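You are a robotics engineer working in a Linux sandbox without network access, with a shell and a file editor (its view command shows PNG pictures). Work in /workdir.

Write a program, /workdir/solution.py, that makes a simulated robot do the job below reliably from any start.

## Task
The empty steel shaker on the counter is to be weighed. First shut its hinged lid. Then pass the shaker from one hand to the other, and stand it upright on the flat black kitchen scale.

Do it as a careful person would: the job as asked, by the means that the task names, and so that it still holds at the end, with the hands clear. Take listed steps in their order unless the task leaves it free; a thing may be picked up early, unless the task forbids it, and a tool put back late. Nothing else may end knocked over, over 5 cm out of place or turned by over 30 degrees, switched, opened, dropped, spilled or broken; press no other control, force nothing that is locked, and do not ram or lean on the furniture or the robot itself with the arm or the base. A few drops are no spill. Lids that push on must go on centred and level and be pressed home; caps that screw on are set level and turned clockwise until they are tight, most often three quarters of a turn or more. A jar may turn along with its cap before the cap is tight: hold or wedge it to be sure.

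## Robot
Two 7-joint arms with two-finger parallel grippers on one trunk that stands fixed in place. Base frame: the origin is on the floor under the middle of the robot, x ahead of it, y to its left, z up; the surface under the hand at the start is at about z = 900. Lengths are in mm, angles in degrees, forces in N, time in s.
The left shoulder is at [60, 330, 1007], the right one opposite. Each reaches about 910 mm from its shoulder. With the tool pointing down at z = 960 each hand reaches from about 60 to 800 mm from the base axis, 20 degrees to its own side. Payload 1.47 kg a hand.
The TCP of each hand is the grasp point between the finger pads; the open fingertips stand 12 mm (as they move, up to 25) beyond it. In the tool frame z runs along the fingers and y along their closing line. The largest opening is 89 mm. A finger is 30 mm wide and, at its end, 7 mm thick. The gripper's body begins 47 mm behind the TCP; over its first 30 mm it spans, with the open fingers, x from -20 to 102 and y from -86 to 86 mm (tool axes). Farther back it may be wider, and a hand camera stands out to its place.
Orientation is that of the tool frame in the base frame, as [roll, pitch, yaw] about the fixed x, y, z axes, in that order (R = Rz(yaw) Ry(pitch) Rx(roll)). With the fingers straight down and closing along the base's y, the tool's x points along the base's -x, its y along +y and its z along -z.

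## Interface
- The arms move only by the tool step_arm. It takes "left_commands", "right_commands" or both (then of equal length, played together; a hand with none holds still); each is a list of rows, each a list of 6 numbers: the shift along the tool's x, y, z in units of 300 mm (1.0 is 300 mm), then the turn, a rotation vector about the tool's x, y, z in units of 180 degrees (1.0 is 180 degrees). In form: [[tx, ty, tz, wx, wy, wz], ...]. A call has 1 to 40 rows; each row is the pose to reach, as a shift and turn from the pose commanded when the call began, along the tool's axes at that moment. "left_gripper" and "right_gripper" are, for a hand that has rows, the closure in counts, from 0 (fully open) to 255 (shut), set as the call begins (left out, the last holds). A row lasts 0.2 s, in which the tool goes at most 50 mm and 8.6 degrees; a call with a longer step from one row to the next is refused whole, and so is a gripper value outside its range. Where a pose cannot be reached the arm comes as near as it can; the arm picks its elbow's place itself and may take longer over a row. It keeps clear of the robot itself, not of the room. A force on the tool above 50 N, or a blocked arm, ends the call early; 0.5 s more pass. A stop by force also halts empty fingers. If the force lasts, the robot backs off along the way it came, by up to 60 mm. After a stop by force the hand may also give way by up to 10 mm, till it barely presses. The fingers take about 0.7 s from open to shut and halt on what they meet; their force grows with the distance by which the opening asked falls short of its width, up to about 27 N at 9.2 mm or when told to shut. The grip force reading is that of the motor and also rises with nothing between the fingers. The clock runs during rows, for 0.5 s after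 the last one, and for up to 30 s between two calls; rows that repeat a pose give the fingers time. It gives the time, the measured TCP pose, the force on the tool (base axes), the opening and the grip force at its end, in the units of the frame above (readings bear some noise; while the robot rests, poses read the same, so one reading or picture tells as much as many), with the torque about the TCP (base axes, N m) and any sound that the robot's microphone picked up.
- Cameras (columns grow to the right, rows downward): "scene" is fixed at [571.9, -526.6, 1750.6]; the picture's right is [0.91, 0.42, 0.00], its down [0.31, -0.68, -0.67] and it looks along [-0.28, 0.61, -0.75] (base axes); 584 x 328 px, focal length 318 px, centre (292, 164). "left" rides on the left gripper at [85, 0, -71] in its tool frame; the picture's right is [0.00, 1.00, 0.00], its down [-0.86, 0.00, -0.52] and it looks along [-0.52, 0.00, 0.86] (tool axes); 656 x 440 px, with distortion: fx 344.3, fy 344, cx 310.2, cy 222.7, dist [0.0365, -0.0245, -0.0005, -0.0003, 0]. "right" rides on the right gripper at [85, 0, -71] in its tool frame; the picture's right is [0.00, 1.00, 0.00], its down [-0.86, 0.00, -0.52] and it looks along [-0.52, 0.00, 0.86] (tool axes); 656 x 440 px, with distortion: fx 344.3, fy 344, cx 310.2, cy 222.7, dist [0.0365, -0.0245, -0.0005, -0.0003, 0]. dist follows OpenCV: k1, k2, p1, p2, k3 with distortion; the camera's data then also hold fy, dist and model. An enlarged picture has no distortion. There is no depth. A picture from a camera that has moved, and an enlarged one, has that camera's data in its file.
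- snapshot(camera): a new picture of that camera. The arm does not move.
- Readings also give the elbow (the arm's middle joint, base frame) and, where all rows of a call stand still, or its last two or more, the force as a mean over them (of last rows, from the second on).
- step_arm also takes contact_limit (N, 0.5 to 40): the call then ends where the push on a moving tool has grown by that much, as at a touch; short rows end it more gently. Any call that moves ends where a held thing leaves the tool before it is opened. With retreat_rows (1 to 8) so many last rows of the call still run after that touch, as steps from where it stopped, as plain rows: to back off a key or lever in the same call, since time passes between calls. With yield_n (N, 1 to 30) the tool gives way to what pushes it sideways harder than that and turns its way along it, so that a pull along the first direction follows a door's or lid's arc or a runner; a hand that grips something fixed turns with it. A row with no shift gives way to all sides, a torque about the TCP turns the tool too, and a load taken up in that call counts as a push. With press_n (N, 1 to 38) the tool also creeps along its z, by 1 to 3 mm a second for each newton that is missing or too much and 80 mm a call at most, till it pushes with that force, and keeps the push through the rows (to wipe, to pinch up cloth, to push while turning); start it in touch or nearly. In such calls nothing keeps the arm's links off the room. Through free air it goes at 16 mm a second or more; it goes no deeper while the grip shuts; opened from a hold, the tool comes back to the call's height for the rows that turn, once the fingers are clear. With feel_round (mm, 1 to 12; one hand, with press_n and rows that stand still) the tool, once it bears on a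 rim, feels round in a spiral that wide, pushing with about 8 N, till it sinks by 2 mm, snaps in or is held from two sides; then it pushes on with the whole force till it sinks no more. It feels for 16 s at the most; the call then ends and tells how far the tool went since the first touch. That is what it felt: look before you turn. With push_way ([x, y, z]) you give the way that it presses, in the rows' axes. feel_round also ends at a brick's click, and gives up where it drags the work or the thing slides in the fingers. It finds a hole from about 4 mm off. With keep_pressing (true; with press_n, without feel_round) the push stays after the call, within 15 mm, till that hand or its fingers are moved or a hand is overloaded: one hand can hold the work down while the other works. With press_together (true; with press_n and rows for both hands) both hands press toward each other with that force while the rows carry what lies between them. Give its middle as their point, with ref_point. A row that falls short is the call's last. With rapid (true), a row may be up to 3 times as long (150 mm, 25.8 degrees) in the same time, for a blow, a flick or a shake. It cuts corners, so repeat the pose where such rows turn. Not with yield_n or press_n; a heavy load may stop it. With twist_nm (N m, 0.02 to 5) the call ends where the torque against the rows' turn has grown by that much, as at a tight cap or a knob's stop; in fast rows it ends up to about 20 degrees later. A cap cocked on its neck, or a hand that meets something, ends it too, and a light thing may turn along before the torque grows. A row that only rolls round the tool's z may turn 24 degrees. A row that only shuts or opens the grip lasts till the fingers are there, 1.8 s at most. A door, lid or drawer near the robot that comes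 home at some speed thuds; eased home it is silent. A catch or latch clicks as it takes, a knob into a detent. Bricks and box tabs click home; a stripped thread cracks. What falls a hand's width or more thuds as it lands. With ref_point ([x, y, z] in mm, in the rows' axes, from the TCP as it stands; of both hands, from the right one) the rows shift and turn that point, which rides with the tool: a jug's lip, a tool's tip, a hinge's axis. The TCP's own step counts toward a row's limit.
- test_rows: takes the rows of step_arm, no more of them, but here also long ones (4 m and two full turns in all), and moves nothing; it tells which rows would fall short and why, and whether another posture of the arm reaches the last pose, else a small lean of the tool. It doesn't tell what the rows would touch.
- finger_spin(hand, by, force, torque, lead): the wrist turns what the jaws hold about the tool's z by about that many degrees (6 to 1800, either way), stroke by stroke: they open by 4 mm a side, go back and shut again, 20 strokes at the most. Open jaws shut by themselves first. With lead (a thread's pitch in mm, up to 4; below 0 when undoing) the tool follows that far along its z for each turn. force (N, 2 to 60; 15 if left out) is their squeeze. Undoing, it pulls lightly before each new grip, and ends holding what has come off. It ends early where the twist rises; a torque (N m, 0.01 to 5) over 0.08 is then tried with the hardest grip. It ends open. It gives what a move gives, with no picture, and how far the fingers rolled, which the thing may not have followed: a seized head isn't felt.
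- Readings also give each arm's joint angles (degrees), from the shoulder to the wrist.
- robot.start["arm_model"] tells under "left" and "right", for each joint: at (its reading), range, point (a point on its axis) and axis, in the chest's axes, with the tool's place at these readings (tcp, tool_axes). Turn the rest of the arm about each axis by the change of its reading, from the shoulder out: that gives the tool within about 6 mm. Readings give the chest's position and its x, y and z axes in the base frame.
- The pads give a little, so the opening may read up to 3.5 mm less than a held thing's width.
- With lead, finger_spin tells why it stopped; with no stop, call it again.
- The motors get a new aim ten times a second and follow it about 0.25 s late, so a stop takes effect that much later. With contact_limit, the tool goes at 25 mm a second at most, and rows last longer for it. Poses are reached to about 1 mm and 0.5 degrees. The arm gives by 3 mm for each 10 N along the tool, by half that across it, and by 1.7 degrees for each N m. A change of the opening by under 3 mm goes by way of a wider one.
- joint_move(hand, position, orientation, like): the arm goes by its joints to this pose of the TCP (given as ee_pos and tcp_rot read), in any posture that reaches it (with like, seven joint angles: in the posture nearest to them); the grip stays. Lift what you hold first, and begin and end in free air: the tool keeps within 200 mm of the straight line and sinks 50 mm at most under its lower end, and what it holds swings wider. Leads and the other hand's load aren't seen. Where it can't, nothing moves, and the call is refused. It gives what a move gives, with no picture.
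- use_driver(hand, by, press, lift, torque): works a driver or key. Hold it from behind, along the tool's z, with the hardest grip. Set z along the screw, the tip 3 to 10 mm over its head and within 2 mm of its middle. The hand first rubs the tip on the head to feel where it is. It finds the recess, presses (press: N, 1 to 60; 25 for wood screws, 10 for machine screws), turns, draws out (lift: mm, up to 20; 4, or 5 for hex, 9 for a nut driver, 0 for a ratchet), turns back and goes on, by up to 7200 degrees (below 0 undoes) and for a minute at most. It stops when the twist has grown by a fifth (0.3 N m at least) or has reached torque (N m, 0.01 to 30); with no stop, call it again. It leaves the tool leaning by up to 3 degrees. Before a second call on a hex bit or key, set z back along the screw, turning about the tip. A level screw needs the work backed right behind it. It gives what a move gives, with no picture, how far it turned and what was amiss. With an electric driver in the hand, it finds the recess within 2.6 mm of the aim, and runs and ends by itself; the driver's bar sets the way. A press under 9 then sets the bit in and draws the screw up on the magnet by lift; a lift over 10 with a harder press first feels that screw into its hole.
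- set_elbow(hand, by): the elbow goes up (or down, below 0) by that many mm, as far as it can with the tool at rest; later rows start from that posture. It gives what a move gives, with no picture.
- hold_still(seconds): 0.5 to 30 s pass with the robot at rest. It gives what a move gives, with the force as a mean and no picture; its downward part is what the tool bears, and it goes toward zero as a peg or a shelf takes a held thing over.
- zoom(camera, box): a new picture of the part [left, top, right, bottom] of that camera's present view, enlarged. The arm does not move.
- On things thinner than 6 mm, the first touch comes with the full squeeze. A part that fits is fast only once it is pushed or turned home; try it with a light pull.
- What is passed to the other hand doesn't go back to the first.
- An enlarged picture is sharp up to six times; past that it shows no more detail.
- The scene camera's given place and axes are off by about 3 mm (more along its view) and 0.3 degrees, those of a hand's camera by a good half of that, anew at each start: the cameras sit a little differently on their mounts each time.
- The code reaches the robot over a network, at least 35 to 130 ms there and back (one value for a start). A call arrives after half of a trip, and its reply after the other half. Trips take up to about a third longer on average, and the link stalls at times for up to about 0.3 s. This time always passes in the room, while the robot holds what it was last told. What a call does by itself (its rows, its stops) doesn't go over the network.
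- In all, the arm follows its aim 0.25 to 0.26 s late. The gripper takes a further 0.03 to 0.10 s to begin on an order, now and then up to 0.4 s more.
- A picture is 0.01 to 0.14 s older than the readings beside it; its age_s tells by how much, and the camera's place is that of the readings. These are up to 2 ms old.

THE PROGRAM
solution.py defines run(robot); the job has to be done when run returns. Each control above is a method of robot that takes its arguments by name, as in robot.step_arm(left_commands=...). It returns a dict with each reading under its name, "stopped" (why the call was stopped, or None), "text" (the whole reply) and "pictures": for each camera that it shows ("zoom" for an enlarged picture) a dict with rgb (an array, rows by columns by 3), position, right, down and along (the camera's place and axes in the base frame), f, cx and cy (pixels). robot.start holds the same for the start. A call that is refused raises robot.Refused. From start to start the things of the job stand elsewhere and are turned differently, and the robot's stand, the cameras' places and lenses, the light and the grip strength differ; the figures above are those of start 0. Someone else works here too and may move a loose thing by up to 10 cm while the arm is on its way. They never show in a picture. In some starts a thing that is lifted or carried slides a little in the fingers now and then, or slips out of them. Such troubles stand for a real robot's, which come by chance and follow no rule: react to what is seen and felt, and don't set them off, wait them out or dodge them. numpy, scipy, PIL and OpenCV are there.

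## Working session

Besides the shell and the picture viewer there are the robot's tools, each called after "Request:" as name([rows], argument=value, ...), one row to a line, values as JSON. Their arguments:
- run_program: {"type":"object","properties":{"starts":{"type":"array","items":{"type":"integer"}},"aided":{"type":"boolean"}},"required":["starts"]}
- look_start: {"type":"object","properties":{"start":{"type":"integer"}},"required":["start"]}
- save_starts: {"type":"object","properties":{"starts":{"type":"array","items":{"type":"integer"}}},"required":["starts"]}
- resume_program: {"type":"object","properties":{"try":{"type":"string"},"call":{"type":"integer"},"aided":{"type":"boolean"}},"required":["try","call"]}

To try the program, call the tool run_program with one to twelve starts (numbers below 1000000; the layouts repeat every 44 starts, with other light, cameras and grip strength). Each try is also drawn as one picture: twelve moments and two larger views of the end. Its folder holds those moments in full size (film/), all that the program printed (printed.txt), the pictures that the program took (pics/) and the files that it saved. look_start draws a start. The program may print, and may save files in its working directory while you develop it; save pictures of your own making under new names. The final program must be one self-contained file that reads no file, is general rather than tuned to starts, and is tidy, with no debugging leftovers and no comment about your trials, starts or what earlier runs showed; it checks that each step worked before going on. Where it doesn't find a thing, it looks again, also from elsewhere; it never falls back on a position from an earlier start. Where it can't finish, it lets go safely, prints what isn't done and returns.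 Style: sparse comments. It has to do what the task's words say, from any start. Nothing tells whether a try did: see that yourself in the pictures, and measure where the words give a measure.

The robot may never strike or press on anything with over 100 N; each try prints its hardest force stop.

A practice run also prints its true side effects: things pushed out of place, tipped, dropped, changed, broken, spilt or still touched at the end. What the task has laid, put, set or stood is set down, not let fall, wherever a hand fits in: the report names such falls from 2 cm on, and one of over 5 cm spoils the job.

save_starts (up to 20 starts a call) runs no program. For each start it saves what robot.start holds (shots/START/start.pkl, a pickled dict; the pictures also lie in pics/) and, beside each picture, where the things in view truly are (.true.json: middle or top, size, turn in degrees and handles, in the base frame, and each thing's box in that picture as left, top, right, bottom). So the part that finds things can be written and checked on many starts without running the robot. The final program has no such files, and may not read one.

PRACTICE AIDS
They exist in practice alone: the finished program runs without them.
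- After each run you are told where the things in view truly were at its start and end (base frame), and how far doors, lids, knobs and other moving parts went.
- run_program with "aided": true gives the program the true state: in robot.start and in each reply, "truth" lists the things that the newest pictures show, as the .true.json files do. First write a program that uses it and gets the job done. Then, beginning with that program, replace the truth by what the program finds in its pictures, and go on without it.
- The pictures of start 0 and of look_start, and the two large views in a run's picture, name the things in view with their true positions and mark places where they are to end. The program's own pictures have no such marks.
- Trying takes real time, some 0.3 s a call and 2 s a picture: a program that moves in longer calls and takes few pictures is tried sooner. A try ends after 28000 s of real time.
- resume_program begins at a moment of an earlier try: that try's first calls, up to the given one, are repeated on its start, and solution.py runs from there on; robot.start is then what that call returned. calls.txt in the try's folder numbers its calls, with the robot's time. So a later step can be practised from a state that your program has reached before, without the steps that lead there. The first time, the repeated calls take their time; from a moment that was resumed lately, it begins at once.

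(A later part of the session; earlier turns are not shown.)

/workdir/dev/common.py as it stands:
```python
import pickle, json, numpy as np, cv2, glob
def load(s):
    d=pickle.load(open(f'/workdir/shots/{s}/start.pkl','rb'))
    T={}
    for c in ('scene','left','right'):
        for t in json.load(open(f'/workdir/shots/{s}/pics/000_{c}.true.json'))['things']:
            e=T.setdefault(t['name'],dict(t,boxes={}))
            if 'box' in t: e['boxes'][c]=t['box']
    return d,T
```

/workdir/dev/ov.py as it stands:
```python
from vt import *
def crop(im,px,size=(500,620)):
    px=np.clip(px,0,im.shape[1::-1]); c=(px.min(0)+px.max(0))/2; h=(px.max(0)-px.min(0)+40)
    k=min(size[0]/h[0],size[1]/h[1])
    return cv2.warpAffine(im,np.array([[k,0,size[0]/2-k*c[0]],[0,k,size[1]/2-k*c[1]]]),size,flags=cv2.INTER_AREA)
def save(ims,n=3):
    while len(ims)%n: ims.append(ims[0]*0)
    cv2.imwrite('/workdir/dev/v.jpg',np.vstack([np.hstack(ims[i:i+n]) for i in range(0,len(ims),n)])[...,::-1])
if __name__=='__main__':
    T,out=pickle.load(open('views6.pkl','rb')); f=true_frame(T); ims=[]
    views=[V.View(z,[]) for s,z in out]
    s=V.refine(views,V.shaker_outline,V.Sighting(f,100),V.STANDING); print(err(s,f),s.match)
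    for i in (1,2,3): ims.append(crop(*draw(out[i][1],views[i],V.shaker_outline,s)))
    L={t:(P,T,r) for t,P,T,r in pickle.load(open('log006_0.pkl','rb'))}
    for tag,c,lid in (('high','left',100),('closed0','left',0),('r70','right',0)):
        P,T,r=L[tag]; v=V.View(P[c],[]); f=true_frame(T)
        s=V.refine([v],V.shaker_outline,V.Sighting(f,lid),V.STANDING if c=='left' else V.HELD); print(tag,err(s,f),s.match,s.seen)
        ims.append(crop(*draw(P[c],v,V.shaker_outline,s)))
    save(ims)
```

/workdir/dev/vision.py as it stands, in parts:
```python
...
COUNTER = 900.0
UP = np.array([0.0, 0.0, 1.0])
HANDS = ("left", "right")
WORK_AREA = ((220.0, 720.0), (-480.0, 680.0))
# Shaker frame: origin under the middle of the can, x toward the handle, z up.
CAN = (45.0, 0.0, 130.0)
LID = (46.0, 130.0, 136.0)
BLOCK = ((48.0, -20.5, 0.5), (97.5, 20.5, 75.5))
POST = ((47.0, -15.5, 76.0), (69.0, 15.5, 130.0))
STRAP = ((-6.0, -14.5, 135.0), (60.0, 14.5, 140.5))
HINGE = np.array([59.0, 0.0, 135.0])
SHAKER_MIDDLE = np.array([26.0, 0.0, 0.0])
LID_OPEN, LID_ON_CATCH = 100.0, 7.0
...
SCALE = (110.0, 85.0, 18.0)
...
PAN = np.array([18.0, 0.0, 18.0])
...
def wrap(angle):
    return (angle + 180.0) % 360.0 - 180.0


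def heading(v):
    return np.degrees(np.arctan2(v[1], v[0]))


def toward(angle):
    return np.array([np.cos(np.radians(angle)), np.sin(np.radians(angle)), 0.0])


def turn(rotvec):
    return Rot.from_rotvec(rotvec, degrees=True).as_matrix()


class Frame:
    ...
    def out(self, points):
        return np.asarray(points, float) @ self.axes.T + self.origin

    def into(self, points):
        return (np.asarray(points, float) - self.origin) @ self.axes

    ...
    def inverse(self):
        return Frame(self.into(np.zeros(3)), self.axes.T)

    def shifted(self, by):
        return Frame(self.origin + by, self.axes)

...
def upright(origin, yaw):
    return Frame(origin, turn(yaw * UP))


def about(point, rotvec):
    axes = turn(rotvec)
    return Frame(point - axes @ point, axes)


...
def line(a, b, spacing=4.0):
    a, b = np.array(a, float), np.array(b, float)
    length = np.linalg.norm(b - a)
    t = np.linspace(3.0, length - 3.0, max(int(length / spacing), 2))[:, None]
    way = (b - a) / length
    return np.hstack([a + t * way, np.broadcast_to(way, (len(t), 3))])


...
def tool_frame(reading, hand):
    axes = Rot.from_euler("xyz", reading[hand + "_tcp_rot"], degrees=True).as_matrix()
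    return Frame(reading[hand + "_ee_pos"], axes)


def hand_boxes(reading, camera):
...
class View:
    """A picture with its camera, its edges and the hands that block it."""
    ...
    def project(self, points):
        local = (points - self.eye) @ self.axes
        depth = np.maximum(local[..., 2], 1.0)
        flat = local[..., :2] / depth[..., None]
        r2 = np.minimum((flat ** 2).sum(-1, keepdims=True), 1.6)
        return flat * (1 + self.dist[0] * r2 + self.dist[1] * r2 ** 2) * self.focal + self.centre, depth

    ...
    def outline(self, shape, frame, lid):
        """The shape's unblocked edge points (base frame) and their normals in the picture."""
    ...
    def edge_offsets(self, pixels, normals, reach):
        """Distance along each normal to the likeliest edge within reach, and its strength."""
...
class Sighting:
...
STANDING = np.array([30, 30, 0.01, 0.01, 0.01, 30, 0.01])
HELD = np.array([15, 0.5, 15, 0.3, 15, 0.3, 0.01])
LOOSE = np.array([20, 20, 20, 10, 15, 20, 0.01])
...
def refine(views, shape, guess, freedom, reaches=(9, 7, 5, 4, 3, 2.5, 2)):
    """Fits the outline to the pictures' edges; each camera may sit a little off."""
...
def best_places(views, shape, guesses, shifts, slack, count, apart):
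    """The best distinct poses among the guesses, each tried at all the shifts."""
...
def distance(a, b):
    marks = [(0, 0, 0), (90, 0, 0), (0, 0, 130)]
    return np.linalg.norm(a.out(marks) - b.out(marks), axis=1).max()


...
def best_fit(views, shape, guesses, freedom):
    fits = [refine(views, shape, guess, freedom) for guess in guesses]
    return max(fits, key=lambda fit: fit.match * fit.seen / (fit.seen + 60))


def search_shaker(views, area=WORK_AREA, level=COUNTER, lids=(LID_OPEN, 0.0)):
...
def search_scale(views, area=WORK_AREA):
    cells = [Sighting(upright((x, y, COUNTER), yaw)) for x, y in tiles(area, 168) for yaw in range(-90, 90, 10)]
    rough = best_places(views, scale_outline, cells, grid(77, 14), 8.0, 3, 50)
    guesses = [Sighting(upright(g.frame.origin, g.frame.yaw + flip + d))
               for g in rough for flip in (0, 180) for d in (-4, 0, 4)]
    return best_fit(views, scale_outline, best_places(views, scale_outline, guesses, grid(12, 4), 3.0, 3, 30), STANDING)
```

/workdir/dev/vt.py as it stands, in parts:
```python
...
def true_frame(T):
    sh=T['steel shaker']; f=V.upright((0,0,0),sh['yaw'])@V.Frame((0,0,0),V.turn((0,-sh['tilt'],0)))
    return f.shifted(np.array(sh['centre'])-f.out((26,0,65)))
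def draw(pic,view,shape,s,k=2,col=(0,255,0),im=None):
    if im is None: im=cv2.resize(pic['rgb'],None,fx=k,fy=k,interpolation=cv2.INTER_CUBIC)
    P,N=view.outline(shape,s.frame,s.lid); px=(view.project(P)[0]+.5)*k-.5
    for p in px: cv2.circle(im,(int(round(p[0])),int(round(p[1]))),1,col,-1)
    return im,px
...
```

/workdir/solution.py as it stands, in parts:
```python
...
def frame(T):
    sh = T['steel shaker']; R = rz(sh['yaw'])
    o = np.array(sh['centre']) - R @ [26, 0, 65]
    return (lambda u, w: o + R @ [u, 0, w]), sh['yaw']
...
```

```bash
cd /workdir/dev; python3 - <<'EOF'
s=open('vision.py').read()
s=s.replace('''CAN = (45.0, 0.0, 130.0)
LID = (46.0, 130.0, 136.0)
BLOCK = ((48.0, -20.5, 0.5), (97.5, 20.5, 75.5))
POST = ((47.0, -15.5, 76.0), (69.0, 15.5, 130.0))
STRAP = ((-6.0, -14.5, 135.0), (60.0, 14.5, 140.5))''','''# Round parts are (radius, foot, top), square ones two opposite corners.
CAN = (45.2, 0.0, 121.7)
LID = (47.0, 120.7, 128.0)
BLOCK = ((49.0, -20.3, 2.5), (96.7, 20.3, 73.8))
POST = ((48.0, -15.5, 73.8), (69.7, 15.5, 128.3))
STRAP = ((-6.0, -14.5, 130.0), (62.5, 14.5, 139.4))''')
s+='''

def track_shaker(views, frame, freedom=HELD):
    """Finds a shut shaker that may have slid down or swung between the pads."""
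    guesses = [Sighting(frame @ about(np.array([60.0, 0, 80]), (0, -swing, 0))) for swing in range(-8, 29, 4)]
    ahead = toward(frame.yaw)
    shifts = np.array([a * ahead + b * UP for a in range(-16, 17, 4) for b in range(-52, 13, 4)])
    guesses = best_places(views, shaker_outline, guesses, shifts, 2.5, 3, 10)
    return best_fit(views, shaker_outline, guesses + [Sighting(frame)], freedom)
'''
open('vision.py','w').write(s)
EOF
cat > control.py <<'EOF'


# ---------------------------------------------------------------- arms

OPEN, SHUT = 89.0, 0.0
FINGERTIP = 25.0
WRIST_BACK, WRIST_SIDE, ARM_LENGTH = 247.0, 76.0, 630.0
POINTING_DOWN = np.diag([1.0, -1.0, -1.0])


class Trouble(Exception):
    pass


def lean_and_spin(axes):
    """Splits a tool orientation into a lean off the vertical and the heading of its camera side."""
    hinge = np.cross(-UP, axes[:, 2])
    size = np.linalg.norm(hinge)
    lean = hinge * np.degrees(np.arctan2(size, -axes[2, 2])) / max(size, 1e-9)
    return lean[:2], heading(turn(-lean) @ axes[:, 0])


def tool_at(origin, spin, lean=(0.0, 0.0)):
    return Frame(origin, turn((*lean, 0.0)) @ turn(spin * UP) @ POINTING_DOWN)


def backed_off(tool, by):
    return tool.shifted(-by * tool.axes[:, 2])


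class Rig:
    def __init__(self, robot):
        self.robot = robot
        self.reading = robot.start

    def step(self, **order):
        self.reading = self.robot.step_arm(**order)
        return not self.reading["stopped"]

    def rest(self, seconds):
        self.reading = self.robot.hold_still(seconds=seconds)

    def look(self, *cameras):
        return [View(self.robot.snapshot(camera=c)["pictures"][c], hand_boxes(self.reading, c)) for c in cameras]


class Arm:
    def __init__(self, rig, name):
        self.rig, self.name = rig, name
        self.side = 1 if name == "left" else -1
        model = rig.reading["arm_model"][name]
        self.shoulder = np.add(rig.reading["chest position"], model["point"][0])
        self.roll_sign = -np.sign(np.dot(model["axis"][6], model["tool_axes"][2]))

    @property
    def tool(self):
        return tool_frame(self.rig.reading, self.name)

    @property
    def width(self):
        return self.rig.reading[self.name + "_grip_width"]

    @property
    def load(self):
        return -self.rig.reading[self.name + "_contact_force"][2]

    def bearing(self, tool):
        return heading(backed_off(tool, WRIST_BACK).origin - self.shoulder)

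    def spare_reach(self, tool):
        x, y, z = backed_off(tool, WRIST_BACK).into(self.shoulder)
        return ARM_LENGTH - np.hypot(np.hypot(x, y) - WRIST_SIDE, z)

    def leaning(self, tools, pivots):
        """The poses, all leaned about their pivots as far as the farthest one needs to be in reach."""
        hinge = toward(self.bearing(tools[0]) - 90)
        for angle in range(0, 41, 2):
            leaned = [about(pivot, angle * hinge) @ tool for tool, pivot in zip(tools, pivots)]
            if min(map(self.spare_reach, leaned)) > 15:
                break
        return leaned

    def order(self, rows, opening=None, **options):
        options[self.name + "_commands"] = np.array(rows, float).tolist()
        if opening is not None:
            options[self.name + "_gripper"] = round(255 * (1 - opening / OPEN))
        return self.rig.step(**options)

    def grip(self, opening):
        self.order(np.zeros((1, 6)), opening)

    def waypoints(self, goals, unwind):
        """Rows of position, lean and spin; with unwind the spin goes the way that the wrist's range allows."""
        spin = self.bearing(self.tool) + self.roll_sign * self.rig.reading[self.name + "_joint angles"][6]
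        rows = []
        for tool in (self.tool, *goals):
            lean, wanted = lean_and_spin(tool.axes)
            spin += wrap(wanted - spin)
            roll = spin - self.bearing(tool)
            if rows and unwind and abs(roll) > 183:
                spin += wrap(roll) - roll
            rows.append([*tool.origin, *lean, spin])
        return np.array(rows)

    def move(self, *goals, step=35.0, unwind=False, **options):
        """Goes through the poses with an eased start and end; False if it was stopped."""
        knots = self.waypoints(goals, unwind)
        legs = np.diff(knots, axis=0)
        legs = np.maximum(np.linalg.norm(legs[:, :3], axis=1) / step, np.linalg.norm(legs[:, 3:], axis=1) / 7.0)
        marks = np.r_[0, np.cumsum(legs + 1e-6)]
        count = int(np.ceil(marks[-1])) + 2
        pace = np.minimum(np.minimum(np.arange(1, count + 1), np.arange(count, 0, -1)), 3)
        path = np.array([np.interp(np.cumsum(pace) / pace.sum() * marks[-1], marks, k) for k in knots.T]).T
        poses = [tool_at(p[:3], p[5], p[3:5]) for p in path]
        base = self.tool
        for first in range(0, count, 40):
            part = poses[first:first + 40]
            steps = [base.inverse() @ pose for pose in part]
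            rows = [[*s.origin / 300, *Rot.from_matrix(s.axes).as_rotvec() / np.pi] for s in steps]
            if not self.order(rows, **options):
                return False
            base = part[-1]
        return True

    def go(self, *goals, **options):
        """A move through free air, which has to arrive."""
        self.move(*goals, **options)
        if distance(self.tool, goals[-1]) > 8:
            self.move(goals[-1], **options)
        if distance(self.tool, goals[-1]) > 25:
            raise Trouble(f"the {self.name} hand did not get where it was sent")

    def feel_to(self, goal, limit=6.0):
        """A slow, exact move that gives up at a touch."""
        free = self.move(goal, step=6, contact_limit=limit)
        if free and np.linalg.norm(self.tool.origin - goal.origin) > 1.2:
            free = self.move(goal, step=6, contact_limit=limit)
        return free and np.linalg.norm(self.tool.origin - goal.origin) < 4


# ---------------------------------------------------------------- the job

CARRY_HEIGHT = 42.0
WEIGHT = 10.0
POST_WIDTH, BLOCK_WIDTH = 32.0, 42.0
PRESS_POINT = np.array([-32.0, 0.0, 134.0])
FOOT = [(-45.0, 0.0, 0.0), (97.0, 0.0, 0.0)]
GOOD_MATCH = 0.55


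def over_shaker(x, z):
    """Tool pose in the shaker's frame: fingers down, astride the handle, camera on the can's side."""
    return tool_at((x, 0.0, z), 180.0)


POST_GRIP = over_shaker(59.5, 110.0)


def block_grip(slant):
    return tool_at((70.5, 0.0, 46.0), 0.0, (0.0, slant))


def clear(sighting):
    return sighting.match > GOOD_MATCH and sighting.seen > 60


def around(frame, half=150.0):
    return [(c - half, c + half) for c in frame.origin[:2]]


def with_middle_at(point, yaw):
    return upright(point - turn(yaw * UP) @ SHAKER_MIDDLE, yaw)


class Job:
    def __init__(self, robot):
        self.rig = Rig(robot)
        self.arms = [Arm(self.rig, name) for name in HANDS]
        self.giver = self.taker = self.holder = None
        self.shaker = self.lid = self.scale = self.in_hand = None
        self.latched = self.passed = self.placed = False

    # ---- finding things

    def survey(self):
        reading = self.rig.reading
        views = [View(picture, hand_boxes(reading, camera)) for camera, picture in reading["pictures"].items()]
        for post in ((340, 200), (300, 420), (420, 280), None):
            shaker, scale = search_shaker(views), search_scale(views)
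            if clear(shaker) and clear(scale):
                break
            if post is None:
                raise Trouble("the scale was not found" if clear(shaker) else "the shaker was not found")
            for arm in sorted(self.arms, key=lambda a: a.side * a.tool.origin[1]):
                arm.go(Frame((post[0], arm.side * post[1], COUNTER + 370), arm.tool.axes))
            views = self.rig.look("scene", *HANDS)
        self.shaker, self.lid, self.scale = shaker.frame, LID_OPEN, scale.frame
        self.giver, self.taker = self.arms if self.shaker.origin[1] > self.scale.origin[1] else self.arms[::-1]

    def watch(self, arm, point):
        """Points the hand's camera at a spot on the counter, from the hand's own side."""
        tool = tool_at(point + (-30, arm.side * 190, 290), arm.side * 90, (-arm.side * 10, 0))
        arm.go(*arm.leaning([tool], [point]), unwind=True, opening=OPEN)

    def find_scale(self, arm):
        for cameras in ((arm.name,), ("scene", *HANDS)):
            views = self.rig.look(*cameras)
            found = refine(views, scale_outline, Sighting(self.scale), STANDING)
            if found.match < 0.75:
                found = search_scale(views, around(self.scale, 168))
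            if clear(found):
                self.scale = found.frame
                return
        raise Trouble("the scale was lost from sight")

    def find_shaker(self, arm):
        """Finds the shaker standing free, near where it last was or else anywhere."""
        lids = (0.0,) if self.latched else (LID_OPEN, LID_ON_CATCH, 0.0)
        first, every = HANDS if self.passed else (arm.name,), ("scene", *HANDS)
        for cameras, area in ((first, around(self.shaker)), (every, around(self.shaker)), (every, WORK_AREA)):
            views = self.rig.look(*cameras)
            found = search_shaker(views, area, COUNTER, lids)
            if self.passed:
                on_scale = search_shaker(views, around(self.scale, 100), COUNTER + SCALE[2], lids)
                found = max(found, on_scale, key=lambda fit: fit.match)
                askew = track_shaker(views, self.shaker, LOOSE)
                if askew.frame.tilt > 4 and askew.match > found.match:
                    found = askew
            if clear(found):
                self.shaker, self.lid = found.frame, found.lid
                return
        raise Trouble("the shaker was not found standing")

    def inspect(self, arm):
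        """Looks at the shaker from just above it, until it is seen where it was expected."""
        for _ in range(5):
            expected = self.shaker
            tool = expected @ over_shaker(-10, 300 if self.lid == LID_OPEN else 235)
            arm.go(*arm.leaning([tool], [expected.out((0, 0, 120))]), unwind=True, opening=OPEN)
            self.find_shaker(arm)
            if distance(expected, self.shaker) < 15:
                return
        raise Trouble("the shaker was never seen twice in the same place")

    # ---- the lid

    def fingertip_poses(self, points):
        tools = [self.shaker @ over_shaker(x, z + FINGERTIP) for x, _, z in points]
        return self.giver.leaning(tools, self.shaker.out(points))

    def tip_lid(self):
        """Sweeps the shut fingers against the lid's back until it lies on its catch."""
        sweep = [HINGE + turn((0, angle, 0)) @ (-85, 0, 4) + (10, 0, 0) for angle in (90, 75, 60, 45)]
        above, *stroke, away = self.fingertip_poses([(112, 0, 275), (112, 0, 218), *sweep, (0, 0, 275)])
        self.giver.go(above, opening=SHUT)
        if self.giver.move(*stroke, step=8, contact_limit=8):
            self.giver.go(away)
        else:
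            self.giver.go(backed_off(self.giver.tool, 60))

    def press_lid(self, force):
        """Presses the lid into its catch; True if it was heard, or both felt and seen, to be home."""
        arm, before = self.giver, self.shaker
        high, near, deep = self.fingertip_poses([PRESS_POINT + rise * UP for rise in (70, 30, -6)])
        arm.go(high, near, opening=SHUT)
        clicked = level = False
        if not arm.move(deep, step=3, contact_limit=3):
            clicked = "click" in self.rig.reading["text"]
            arm.order(np.zeros((14, 6)), press_n=force)
            clicked |= "click" in self.rig.reading["text"]
            level = before.into(arm.tool.out((0, 0, FINGERTIP)))[2] < PRESS_POINT[2] + 5
        arm.go(high)
        self.inspect(arm)
        return clicked or (level and self.lid == 0 and distance(before, self.shaker) < 8)

    def shut_lid(self):
        self.inspect(self.giver)
        force = 15
        for _ in range(7):
            if self.lid == LID_OPEN:
                self.tip_lid()
                self.inspect(self.giver)
            elif self.press_lid(force):
                self.latched = True
                return
            else:
                force += 3
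        raise Trouble("the lid's catch did not take")

    # ---- holding and carrying

    def take_hold(self, arm):
        self.holder, self.in_hand = arm, arm.tool.inverse() @ self.shaker

    def check_hold(self):
        """Measures how the shaker sits in the fingers; True if it hangs clear of the counter."""
        arm = self.holder
        self.shaker = arm.tool @ self.in_hand
        if arm.width < POST_WIDTH - 6:
            return False
        found = track_shaker(self.rig.look(*HANDS), self.shaker)
        if not clear(found):
            return False
        self.shaker = found.frame
        self.take_hold(arm)
        return self.shaker.out(FOOT)[:, 2].min() > COUNTER + 6

    def pick_up(self, arm):
        """Takes the standing shaker by the post under its hinge and lifts it."""
        self.inspect(arm)
        arm.go(self.shaker @ backed_off(POST_GRIP, 70), opening=70)
        found = refine(self.rig.look(arm.name), shaker_outline, Sighting(self.shaker), STANDING)
        if not clear(found) or distance(found.frame, self.shaker) > 5:
            return False
        self.shaker = found.frame
        if arm.feel_to(self.shaker @ POST_GRIP):
            found = refine(self.rig.look(arm.name), shaker_outline, Sighting(self.shaker), STANDING)
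            if found.match > GOOD_MATCH and distance(found.frame, self.shaker) < 5:
                arm.grip(SHUT)
                if abs(arm.width - POST_WIDTH) < 3:
                    self.take_hold(arm)
                    arm.move(arm.tool.shifted((COUNTER + CARRY_HEIGHT - self.shaker.origin[2]) * UP), step=8)
                    if arm.load > 0.7 * WEIGHT:
                        return True
                    self.set_down()
                    return False
                arm.grip(70)
        arm.go(backed_off(arm.tool, 75), step=20)
        return False

    def carry(self, point, yaw):
        """Brings the shaker's middle, level, to the point; it stops as soon as the load changes."""
        arm = self.holder
        free = arm.move(with_middle_at(point, yaw) @ self.in_hand.inverse(), step=15, unwind=True, contact_limit=5)
        return free and arm.load > 0.7 * WEIGHT

    def set_down(self):
        """Lowers the shaker until what is under it bears it, lets go and backs off."""
        arm = self.holder
        for _ in range(3):
            if arm.load < -1 or arm.width < POST_WIDTH - 6:
                break
            room = (arm.tool @ self.in_hand).out(FOOT)[:, 2].max() - COUNTER + 3
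            if arm.move(arm.tool.shifted(-max(room, 0) * UP), step=2, contact_limit=max(arm.load, 0) + 2):
                break
        self.shaker = arm.tool @ self.in_hand
        arm.grip(OPEN)
        self.holder = None
        arm.go(backed_off(arm.tool, 80), step=20)

    # ---- the hand-over

    def meeting_point(self):
        """A spot over bare counter beside the scale, within reach of both hands."""
        side = self.giver.side
        corners = self.scale.out([(x * SCALE[0], y * SCALE[1], 0) for x in (-1, 1) for y in (-1, 1)])
        y = side * max((side * corners[:, 1]).max() + 105, 60)
        return np.array([min(self.scale.origin[0], 520), y, COUNTER + CARRY_HEIGHT])

    def hand_over(self, most_tilt):
        giver, taker = self.giver, self.taker
        if not self.check_hold() or self.shaker.tilt > most_tilt:
            return False
        grip = block_grip(42 + 0.7 * self.shaker.tilt)
        taker.go(self.shaker @ backed_off(grip, 150), self.shaker @ backed_off(grip, 75), opening=OPEN)
        if self.check_hold() and taker.feel_to(self.shaker @ grip):
            aimed_at = self.shaker
            if self.check_hold() and distance(aimed_at, self.shaker) < 6:
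                taker.grip(SHUT)
                if abs(taker.width - BLOCK_WIDTH) < 3 and self.check_hold():
                    self.take_hold(taker)
                    giver.grip(70)
                    self.passed = True
                    giver.go(backed_off(giver.tool, 75), step=20)
                    return True
                taker.grip(OPEN)
        taker.go(backed_off(taker.tool, 80), step=20)
        return False

    def pass_shaker(self):
        for attempt in range(8):
            if not self.pick_up(self.giver):
                continue
            self.find_scale(self.taker)
            if self.carry(self.meeting_point(), 90 * self.taker.side) and self.hand_over(8 + 3 * attempt):
                return
            self.watch(self.taker, self.scale.origin)
            self.check_hold()
            self.set_down()
        raise Trouble("the shaker could not be handed over")

    # ---- the scale

    def bring_over_pan(self):
        """Carries the shaker until it is seen hanging over the pan's middle; False if the hold fails."""
        yaw = self.scale.yaw + 90 * round(wrap(90 * self.taker.side - self.scale.yaw) / 90)
        for _ in range(6):
            if not self.check_hold() or self.shaker.tilt > 20:
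                return False
            self.find_scale(self.giver)
            middle = self.shaker.out(SHAKER_MIDDLE)
            goal = np.r_[self.scale.out(PAN)[:2], COUNTER + CARRY_HEIGHT]
            if np.linalg.norm((goal - middle)[:2]) < 6:
                return True
            level = with_middle_at(np.r_[middle[:2], goal[2]], self.shaker.yaw)
            self.taker.move(level @ self.in_hand.inverse(), step=6)
            if not self.carry(goal, yaw) and self.taker.load < 0.7 * WEIGHT:
                self.check_hold()
                return False
        return False

    def stands_on_pan(self):
        self.watch(self.taker, self.shaker.out(SHAKER_MIDDLE))
        self.find_shaker(self.taker)
        self.find_scale(self.taker)
        off = self.scale.into(self.shaker.out(SHAKER_MIDDLE)) - PAN
        return np.abs(off[:2]).max() < 14 and abs(off[2]) < 5 and self.shaker.tilt < 4

    def place(self):
        for _ in range(7):
            if self.holder or self.pick_up(self.taker):
                self.watch(self.giver, np.r_[(self.shaker.origin + self.scale.origin)[:2] / 2, COUNTER])
                self.bring_over_pan()
                self.set_down()
                if self.stands_on_pan():
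                    self.placed = True
                    return
        raise Trouble("the shaker could not be stood on the pan")

    def work(self):
        self.survey()
        self.watch(self.taker, self.scale.origin)
        self.shut_lid()
        self.pass_shaker()
        self.place()

    def let_go(self):
        if self.holder:
            self.set_down()
        for arm in self.arms:
            if arm.tool.origin[2] < COUNTER + 220:
                arm.grip(OPEN)
                arm.move(backed_off(arm.tool, 120), step=10, contact_limit=15)

    def undone(self):
        steps = (("shutting the lid", self.latched), ("passing the shaker to the other hand", self.passed),
                 ("standing it on the scale", self.placed))
        return ", ".join(name for name, done in steps if not done)


def run(robot):
    job = Job(robot)
    try:
        job.work()
    except (Trouble, robot.Refused) as trouble:
        print(f"Not done: {job.undone()} ({trouble}).")
        try:
            job.let_go()
        except (Trouble, robot.Refused) as more:
            print(f"The hands could not be fully withdrawn ({more}).")
    else:
        print("Done: the lid is shut, and the shaker has changed hands and stands on the scale.")
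EOF
cat > debug.py <<'EOF'


import pickle as _pk, sys as _sys
_real_run = run
_OUT = []; _PICS = []; _TRUTH = {}
def _p(*a): _OUT.append(' '.join(str(x) for x in a))
def _where():
    f = _sys._getframe(2); names = []
    while f:
        if isinstance(f.f_locals.get('self'), Job): names.append(f.f_code.co_name)
        f = f.f_back
    return '<'.join(names[:2])
def _r(v, n=0): return '[' + ' '.join(f'{x:.{n}f}' for x in v) + ']'
class _Spy:
    def __init__(s, r): s.r = r; s.start = r.start; s.Refused = r.Refused; s.last = r.start; s.n = 0
    def step_arm(s, **k):
        r = s.last = s.r.step_arm(**k); s.n += 1
        h = 'left' if 'left_commands' in k else 'right'
        lean, spin = lean_and_spin(tool_frame(r, h).axes)
        extra = [l[:60] for l in r['text'].split('\n') if not l.startswith(('left', 'right', 'chest', 'time_s', 'stop'))]
        _p(s.n, r['time_s'], _where(), h[0], _r(r[h + '_ee_pos']), _r([spin, *lean]), 'F' + _r(r[h + '_contact_force']), 'T%.2f' % np.linalg.norm(r[h + '_wrist_torque']), 'w%.1f/%.0f' % (r[h + '_grip_width'], r[h + '_grip_force']), _r(r[h + '_joint angles']), ('STOP ' + r['stopped'].split(':', 1)[-1][:50]) if r['stopped'] else '', *extra)
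        return r
    def hold_still(s, **k):
        s.n += 1; s.last = s.r.hold_still(**k); return s.last
    def snapshot(s, camera):
        r = s.r.snapshot(camera=camera); s.n += 1
        _TRUTH.update({t['name']: t for t in r.get('truth', [])})
        pic = dict(r['pictures'][camera]); pic['rgb'] = cv2.imencode('.png', pic['rgb'])[1]
        _PICS.append((s.n, _where(), camera, pic, {k: v for k, v in s.last.items() if k not in ('pictures', 'truth')}, dict(_TRUTH)))
        return r
    def __getattr__(s, k): return getattr(s.r, k)
def _spy(name):
    f = globals()[name]
    def g(*a, **k):
        r = f(*a, **k)
        if isinstance(_sys._getframe(1).f_locals.get('self'), Job):
            scale = name == 'search_scale' or a[1:2] and a[1] is scale_outline
            e = ''
            if scale and 'kitchen scale pan' in _TRUTH: e = 'ERR' + _r(r.frame.out(PAN) - _TRUTH['kitchen scale pan']['top'], 1)
            if not scale and 'steel shaker' in _TRUTH:
                t = _TRUTH['steel shaker']; T = upright((0, 0, 0), t['yaw']) @ Frame((0, 0, 0), turn((0, -t['tilt'], 0)))
                T = T.shifted(np.array(t['centre']) - T.out((26, 0, 65)))
                e = 'ERR' + _r(T.into(r.frame.out((60, 0, 80))) - (60, 0, 80), 1) + ' %.1f true tilt %d lid %s' % (wrap(r.frame.yaw - t['yaw']), t['tilt'], _TRUTH.get('shaker lid', {}).get('now'))
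            _p('    >', _where(), 'scale' if scale else name, len(a[0]), _r(r.frame.out(PAN if scale else SHAKER_MIDDLE), 1), 'yaw %.1f tilt %.1f lid %d m %.2f/%d' % (r.frame.yaw, r.frame.tilt, r.lid, r.match, r.seen), e)
        return r
    globals()[name] = g
for _n in ('refine', 'search_scale', 'search_shaker', 'track_shaker'): _spy(_n)
def run(robot):
    _TRUTH.update({t['name']: t for t in robot.start.get('truth', [])})
    try: _real_run(_Spy(robot))
    finally:
        open('log.txt', 'w').write('\n'.join(_OUT) + '\n'); _pk.dump(_PICS, open('pics.pkl', 'wb'))
EOF
cat > build.sh <<'EOF'
#!/bin/sh
cd /workdir/dev; cat vision.py control.py "$@" > ../solution.py; python3 -c "import sys; sys.path.insert(0,'/workdir'); import solution"
EOF
chmod +x build.sh; ./build.sh debug.py; OMP_NUM_THREADS=1 python3 vt.py | awk -F'|' '{print $1}' | tr -s ' ' | paste - - 
```

```text
0 [-0.4 2.3] -0.1 lid 100.0 m 0.83 818 	1 [ 1.6 -1.1] -0.2 lid 100.0 m 0.83 995 
2 [ 3.2 -0.6] -0.2 lid 100.0 m 0.83 737 	3 [3.9 1.4] -0.2 lid 100.0 m 0.83 990 
4 [-0.1 0.4] 0.3 lid 100.0 m 0.80 1080 	5 [ 1.6 -2.5] -0.0 lid 100.0 m 0.83 744 
6 [0.8 0.1] 1.0 lid 100.0 m 0.80 1111 	7 [0.1 0.1] 0.1 lid 100.0 m 0.79 1098 
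8 [ 2.7 -0.5] -0.7 lid 100.0 m 0.82 763 	9 [-0.8 -2.4] 0.5 lid 100.0 m 0.79 1152 
10 [ 2.5 -1.2] -0.0 lid 100.0 m 0.80 1160 	11 [2.6 0.3] 0.3 lid 100.0 m 0.82 843 
12 [1.5 1.7] 0.4 lid 100.0 m 0.81 1093 	13 [1.6 0.4] 0.9 lid 100.0 m 0.78 1112 
14 [ 0.8 -1. ] 0.1 lid 100.0 m 0.82 954 	15 [ 1. -1.] 0.4 lid 100.0 m 0.81 997 
16 [ 2.2 -3.9] 0.4 lid 100.0 m 0.80 1158 	17 [3.8 4.8] 0.8 lid 100.0 m 0.73 688 
18 [ 1.5 -3.6] -0.9 lid 100.0 m 0.78 1089 	19 [0.5 0.9] 0.2 lid 100.0 m 0.80 850 
20 [2.6 1.2] -0.2 lid 100.0 m 0.82 1046 	21 [ 3.6 -1.8] -0.6 lid 100.0 m 0.86 779 
22 [-0.8 -0.5] 0.7 lid 100.0 m 0.76 1039 	23 [2.3 1.5] 0.2 lid 100.0 m 0.86 1051 
24 [2.5 0.6] 0.6 lid 100.0 m 0.86 779 	25 [ 1. -1.] -0.6 lid 100.0 m 0.80 727 
26 [0.4 1.3] -0.2 lid 100.0 m 0.76 965 	27 [ 3.8 -0.2] -0.5 lid 100.0 m 0.85 615 
28 [ 4.1 -0.3] 0.3 lid 100.0 m 0.82 1032 	29 [3.3 0.4] 0.3 lid 100.0 m 0.87 732 
30 [ 2.9 -0.7] -0.5 lid 100.0 m 0.78 767 	31 [0.7 0.8] 0.6 lid 100.0 m 0.83 1130 
```

Request:
run_program(starts=[21], aided=true)

```text
start 21: the program ran to its end; ended at 96 s after 53 calls; force stops 0; side effects: none; picture: runs/008_start21/film.png
truly, at the start (base frame, mm): shaker lid middle [623.0, 108.0, 1088.0], turned to 100.0 degrees (shut 0.0, open 100.0); steel shaker middle [590.0, 116.0, 965.0], turned -14.0 degrees; kitchen scale pan top [558.0, -261.0, 918.0], turned -90.0 degrees; kitchen scale tare button middle [454.0, -316.0, 919.0], slid to -0.0 (shut 0.0, open 2.0); kitchen scale middle [540.0, -261.0, 909.0], turned -90.0 degrees
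truly, at the end (base frame, mm): shaker lid middle [519.0, 82.0, 1027.0], turned to -0.0 degrees (shut 0.0, open 100.0); steel shaker middle [519.0, 62.0, 965.0], turned -90.0 degrees; kitchen scale pan top [558.0, -261.0, 918.0], turned -90.0 degrees; kitchen scale middle [540.0, -261.0, 909.0], turned -90.0 degrees; lane four send button middle [711.0, -61.0, 902.0], slid to -0.0 (shut 0.0, open 2.0); lane five send button middle [729.0, -294.0, 902.0], slid to -0.0 (shut 0.0, open 2.0); lane three send button middle [707.0, 170.0, 902.0], slid to -0.0 (shut 0.0, open 2.0)
truly, parts that move: shaker lid turns from 0 (shut) to 100 (open) degrees: 100 at the start, -0 to 100 on the way, -0 at the end; kitchen scale tare button slides from 0 (shut) to 2 (open) mm: -0 at the start, -0 to -0 on the way, -0 at the end; lane six send button slides from 0 (shut) to 2 (open) mm: -0 at the start, -0 to -0 on the way, -0 at the end; lane five send button slides from 0 (shut) to 2 (open) mm: -0 at the start, -0 to -0 on the way, -0 at the end; lane three send button slides from 0 (shut) to 2 (open) mm: -0 at the start, -0 to -0 on the way, -0 at the end; lane four send button slides from 0 (shut) to 2 (open) mm: -0 at the start, -0 to -0 on the way, -0 at the end; lane two send button slides from 0 (shut) to 2 (open) mm: -0 at the start, -0 to -0 on the way, -0 at the end
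Not done: standing it on the scale (the scale was lost from sight).
```

```bash
cd /workdir; cat runs/008_start21/log.txt
```

```text
    > survey<work search_shaker 3 [593.2 113.8 900.0] yaw -14.6 tilt 0.0 lid 100 m 0.86/779 ERR[3.6 -1.8 -0.0] -0.6 true tilt 0 lid 100.0
    > survey<work scale 3 [555.0 -262.7 918.0] yaw -0.3 tilt 0.0 lid 0 m 0.77/383 ERR[-3.0 -1.7 -0.0]
1 14.1 watch<work r [505 -451 1191] [-88 10 -0] F[-0 0 0] T0.02 w88.8/0 [6 6 -30 73 12 105 67] 
2 15.0 watch<work r [507 -454 1191] [-90 10 -0] F[1 0 -0] T0.03 w88.8/0 [6 6 -30 73 13 105 69] 
3 17.1 inspect<shut_lid l [547 127 1200] [165 -1 -4] F[0 -0 0] T0.02 w88.9/0 [38 15 -21 60 6 101 -176] 
    > find_shaker<inspect search_shaker 1 [592.5 113.6 900.0] yaw -14.4 tilt 0.0 lid 100 m 0.84/302 ERR[3.0 -1.9 -0.0] -0.4 true tilt 0 lid 100.0
5 19.5 tip_lid<shut_lid l [666 97 1196] [166 -10 -24] F[1 -0 0] T0.04 w0.0/22 [31 18 -14 65 6 71 -176] 
6 26.6 tip_lid<shut_lid l [567 121 1121] [166 -9 -24] F[0 0 -1] T0.03 w0.0/22 [34 -6 -11 108 -3 52 -170] 
7 28.2 tip_lid<shut_lid l [558 125 1197] [166 -9 -24] F[0 -0 -1] T0.02 w0.0/22 [34 -6 -10 96 -3 65 -170] 
8 30.0 inspect<shut_lid l [546 127 1198] [165 -1 -4] F[-0 1 -0] T0.03 w88.8/0 [31 14 -11 62 3 101 -174] 
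    > find_shaker<inspect search_shaker 1 [589.5 113.8 900.0] yaw -16.8 tilt 0.0 lid 7 m 0.88/255 ERR[0.0 -3.9 0.0] -2.8 true tilt 0 lid 6.9
10 32.2 press_lid<shut_lid l [534 132 1090] [163 -0 -0] F[0 -0 0] T0.02 w0.1/22 [32 8 -10 88 1 85 -175] 
11 35.1 press_lid<shut_lid l [534 131 1067] [163 -0 -0] F[1 0 1] T0.02 w0.1/21 [31 7 -9 92 1 81 -175] STOP  the force on the tool changed by as much as was a
12 38.5 press_lid<shut_lid l [534 131 1058] [163 -0 -1] F[-4 3 14] T0.12 w0.1/21 [31 6 -9 95 1 78 -175]  heard: click
13 40.0 press_lid<shut_lid l [535 130 1118] [163 0 1] F[0 1 0] T0.04 w0.1/22 [30 10 -9 80 1 91 -175] 
14 41.2 press_lid<shut_lid l [534 131 1130] [163 -0 0] F[1 1 -0] T0.05 w0.1/22 [30 9 -9 79 2 92 -175] 
15 42.4 inspect<press_lid l [556 124 1135] [164 -0 0] F[0 1 1] T0.02 w88.6/0 [29 15 -9 70 2 95 -175] 
    > find_shaker<inspect search_shaker 1 [590.7 113.9 900.0] yaw -16.6 tilt 0.0 lid 0 m 0.84/232 ERR[1.1 -3.4 0.0] -2.6 true tilt 0 lid -0.0
17 44.1 inspect<pick_up l [556 124 1135] [163 0 0] F[0 0 0] T0.05 w88.6/0 [29 15 -9 70 2 95 -176] 
    > find_shaker<inspect search_shaker 1 [591.0 115.2 900.0] yaw -13.2 tilt 0.0 lid 0 m 0.86/227 ERR[1.1 -0.0 0.0] 0.8 true tilt 0 lid -0.0
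19 46.0 pick_up<pass_shaker l [624 107 1079] [167 -0 -0] F[-0 -1 -0] T0.04 w69.9/0 [27 30 -8 59 4 92 -174] 
    > pick_up<pass_shaker refine 1 [592.1 114.6 900.0] yaw -13.1 tilt 0.0 lid 0 m 0.94/100 ERR[2.3 -0.3 0.0] 0.9 true tilt 0 lid -0.0
21 49.9 pick_up<pass_shaker l [624 108 1010] [167 0 0] F[0 -0 1] T0.05 w69.9/0 [27 27 -8 73 4 80 -174] 
    > pick_up<pass_shaker refine 1 [591.9 114.1 900.0] yaw -14.5 tilt 0.0 lid 0 m 0.92/74 ERR[2.3 -1.6 0.0] -0.5 true tilt 0 lid -0.0
23 51.2 pick_up<pass_shaker l [625 108 1011] [167 -0 0] F[-0 2 1] T0.26 w31.7/27 [27 27 -7 73 4 80 -174] 
24 53.5 pick_up<pass_shaker l [626 107 1052] [167 -0 -0] F[0 2 -10] T0.24 w31.7/27 [26 28 -7 65 3 87 -174] 
    > find_scale<pass_shaker scale 1 [559.9 -258.5 918.0] yaw -0.2 tilt 0.0 lid 0 m 0.98/164 ERR[1.9 2.5 -0.0]
26 62.2 carry<pass_shaker l [525 30 1054] [76 0 0] F[0 -0 -10] T0.23 w31.7/27 [65 19 -40 83 12 83 101] 
27 63.4 carry<pass_shaker l [520 26 1053] [90 0 0] F[0 -0 -10] T0.23 w31.7/27 [68 19 -42 84 12 82 115] 
    > check_hold<hand_over track_shaker 2 [518.4 63.7 943.3] yaw -90.1 tilt 1.6 lid 0 m 0.80/282 ERR[0.4 -1.4 0.4] -0.1 true tilt 0 lid -0.0
30 67.6 hand_over<pass_shaker r [518 -35 1041] [-90 45 0] F[1 0 1] T0.03 w88.8/0 [25 2 -7 113 50 60 84] 
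    > check_hold<hand_over track_shaker 2 [519.0 62.5 943.5] yaw -90.2 tilt 1.0 lid 0 m 0.95/242 ERR[0.9 -1.0 0.8] -0.2 true tilt 0 lid -0.0
33 72.0 hand_over<pass_shaker r [519 18 988] [-90 45 -0] F[0 1 0] T0.03 w88.8/0 [28 8 -3 114 56 51 81] 
34 73.1 hand_over<pass_shaker r [518 16 989] [-90 44 -0] F[0 0 0] T0.04 w88.8/0 [29 8 -3 114 55 50 82] 
    > check_hold<hand_over track_shaker 2 [519.3 60.9 943.8] yaw -90.2 tilt 0.2 lid 0 m 0.94/161 ERR[1.4 -0.7 1.6] -0.2 true tilt 0 lid -0.0
37 75.3 hand_over<pass_shaker r [519 16 989] [-91 44 -0] F[2 -0 0] T0.28 w42.1/27 [29 8 -3 114 55 50 82] 
    > check_hold<hand_over track_shaker 2 [519.0 63.3 943.1] yaw -90.2 tilt 1.1 lid 0 m 0.97/116 ERR[0.2 0.0 0.4] -0.2 true tilt 0 lid -0.0
40 76.9 hand_over<pass_shaker l [520 26 1054] [90 0 0] F[1 -1 1] T0.04 w69.8/0 [67 19 -42 84 12 83 115] 
41 78.6 hand_over<pass_shaker l [520 26 1130] [90 0 0] F[1 1 0] T0.01 w69.8/0 [64 23 -44 66 16 97 114] 
42 80.3 watch<place l [501 107 1189] [90 -10 0] F[-0 0 -0] T0.02 w88.6/0 [63 6 -46 76 14 96 110] 
    > check_hold<bring_over_pan track_shaker 2 [518.3 61.3 939.2] yaw -90.1 tilt 1.0 lid 0 m 0.79/285 ERR[-0.4 0.4 1.2] -0.1 true tilt 1 lid -0.0
    > find_scale<bring_over_pan scale 1 [559.9 -258.5 918.0] yaw -0.2 tilt 0.0 lid 0 m 0.00/0 ERR[1.9 2.5 -0.0]
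    > find_scale<bring_over_pan scale 1 [462.7 -364.5 918.0] yaw 90.0 tilt 0.0 lid 0 m 0.84/38 ERR[-95.3 -103.5 0.0]
    > find_scale<bring_over_pan scale 3 [553.6 -263.2 918.0] yaw 0.9 tilt 0.0 lid 0 m 0.90/39 ERR[-4.4 -2.2 -0.0]
49 87.1 set_down<let_go r [519 18 947] [-90 44 -0] F[1 1 1] T0.12 w42.1/27 [28 11 -2 116 59 47 76] 
50 88.2 set_down<let_go r [518 17 946] [-91 44 -0] F[0 -1 -0] T0.01 w88.9/0 [28 11 -2 116 59 47 77] 
51 90.2 set_down<let_go r [517 -39 1004] [-91 44 -0] F[-0 0 -0] T0.02 w88.9/0 [24 3 -6 117 52 56 80] 
52 91.0 let_go r [517 -39 1004] [-91 44 -0] F[0 0 0] T0.02 w88.9/0 [24 3 -6 117 52 56 80] 
53 96.5 let_go r [517 -122 1090] [-91 44 -0] F[-0 -0 -0] T0.03 w88.9/0 [18 -4 -11 111 45 72 83] 
```

```bash
cd /workdir/dev; cat > fing.py <<'EOF'
from vt import *
from ov import save
import scipy.optimize as so
D=[]
for s in range(32):
    d,T=load(s)
    for c in ('left','right'): D.append((s,c,V.View(d['pictures'][c],[]),V.tool_frame(d,c),d,T))
def edges(p):
    e=[]
    for s in (-1,1):
        e+=[V.line((-12,s*44.45,p[0]),(12,s*44.45,p[0]),1),V.line((p[1],s*44.45,8),(p[1],s*44.45,-22),1),
            V.line((p[2],s*42.5,p[0]),(p[2],s*53,p[0]),.6),V.line((p[2],s*p[3],12),(p[2],s*p[3],-6),1)]
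    return np.vstack(e)
def fit(p,v,tool):
    E=edges(p)
    return V.refine([v],lambda eye,lid:E,V.Sighting(tool),np.array([30,30,30,.01,.01,.01]),(5,4,3,2,1.5,1))
p=np.array([11.5,-15.5,15,51.])
for it in range(5):
    F=[fit(p,v,t) for s,c,v,t,d,T in D]; O=np.array([x[3].into(f.frame.origin) for x,f in zip(D,F)]); m=np.median(O,0)
    print(p.round(2),m.round(2),O.std(0).round(2),np.sort([f.match for f in F])[:6].round(2))
    obs=[]
    for (s,c,v,t,d,T),f in zip(D,F):
        E=edges(p);P,N=v.outline(lambda e,l:E,f.frame,0);px=v.project(P)[0];o,st=v.edge_offsets(px,N,np.full(len(px),5.))
        obs.append((v,f.frame.shifted(-t.axes@O.mean(0)),px+N*o[:,None],N,st))
    res=lambda p:np.concatenate([((v.project(f.out(edges(p)[:,:3]))[0]-q)*N).sum(1)*st for v,f,q,N,st in obs])
    r=so.least_squares(res,p,loss='soft_l1');p=r.x;print('  rms',np.median(np.abs(r.fun)))
# does it help?
a=[];b=[]
for (s,c,v,t,d,T),f in zip(D,F):
    if c!='left': continue
    v=V.View(d['pictures'][c],V.hand_boxes(d,c)); tf=true_frame(T)
    g=V.refine([v],V.shaker_outline,V.Sighting(tf,100),V.STANDING)
    if g.seen<250: continue
    a.append((g.frame.out((26,0,0))-tf.out((26,0,0)))[:2]); v.eye=v.eye-(f.frame.origin-t.origin)
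    g=V.refine([v],V.shaker_outline,V.Sighting(tf,100),V.STANDING); b.append(np.r_[(g.frame.out((26,0,0))-tf.out((26,0,0)))[:2],tf.into(g.frame.origin)[:2]])
print(len(a),np.mean(a,0),np.std(a,0),np.mean(b,0),np.std(b,0))
E=edges(p)
save([draw(D[i][4]['pictures'][D[i][1]],D[i][2],lambda e,l:E,F[i],k=3)[0][780:1230,240:1740] for i in (0,19)],1)
EOF
python3 fing.py
```

```text
[ 11.5 -15.5  15.   51. ] [ 1.13 -0.17 -1.82] [1.22 1.16 1.92] [0.69 0.96 0.97 0.97 0.98 0.98]
  rms 0.3168728817148233
[ 10.17 -14.18  15.03  51.89] [ 0.14 -0.19 -0.02] [1.25 1.18 1.93] [0.96 0.96 0.96 0.96 0.97 0.98]
  rms 0.31968768941135717
[ 10.12 -14.12  15.06  51.91] [ 0.09 -0.19  0.04] [1.25 1.18 1.93] [0.96 0.96 0.96 0.96 0.97 0.98]
  rms 0.31885290179380066
[ 10.12 -14.12  15.05  51.91] [ 0.09 -0.19  0.04] [1.25 1.18 1.93] [0.96 0.96 0.96 0.97 0.97 0.98]
  rms 0.31861841621083786
[ 10.12 -14.12  15.05  51.91] [ 0.09 -0.19  0.04] [1.25 1.18 1.93] [0.96 0.96 0.96 0.97 0.97 0.98]
  rms 0.3186194043538064
27 [ 2.13154755 -0.21235981] [2.08683385 1.52581313] [ 2.03162996 -0.05276968  1.16191143 -0.3340334 ] [1.73227446 1.00951399 1.8876842  1.62422892]
```

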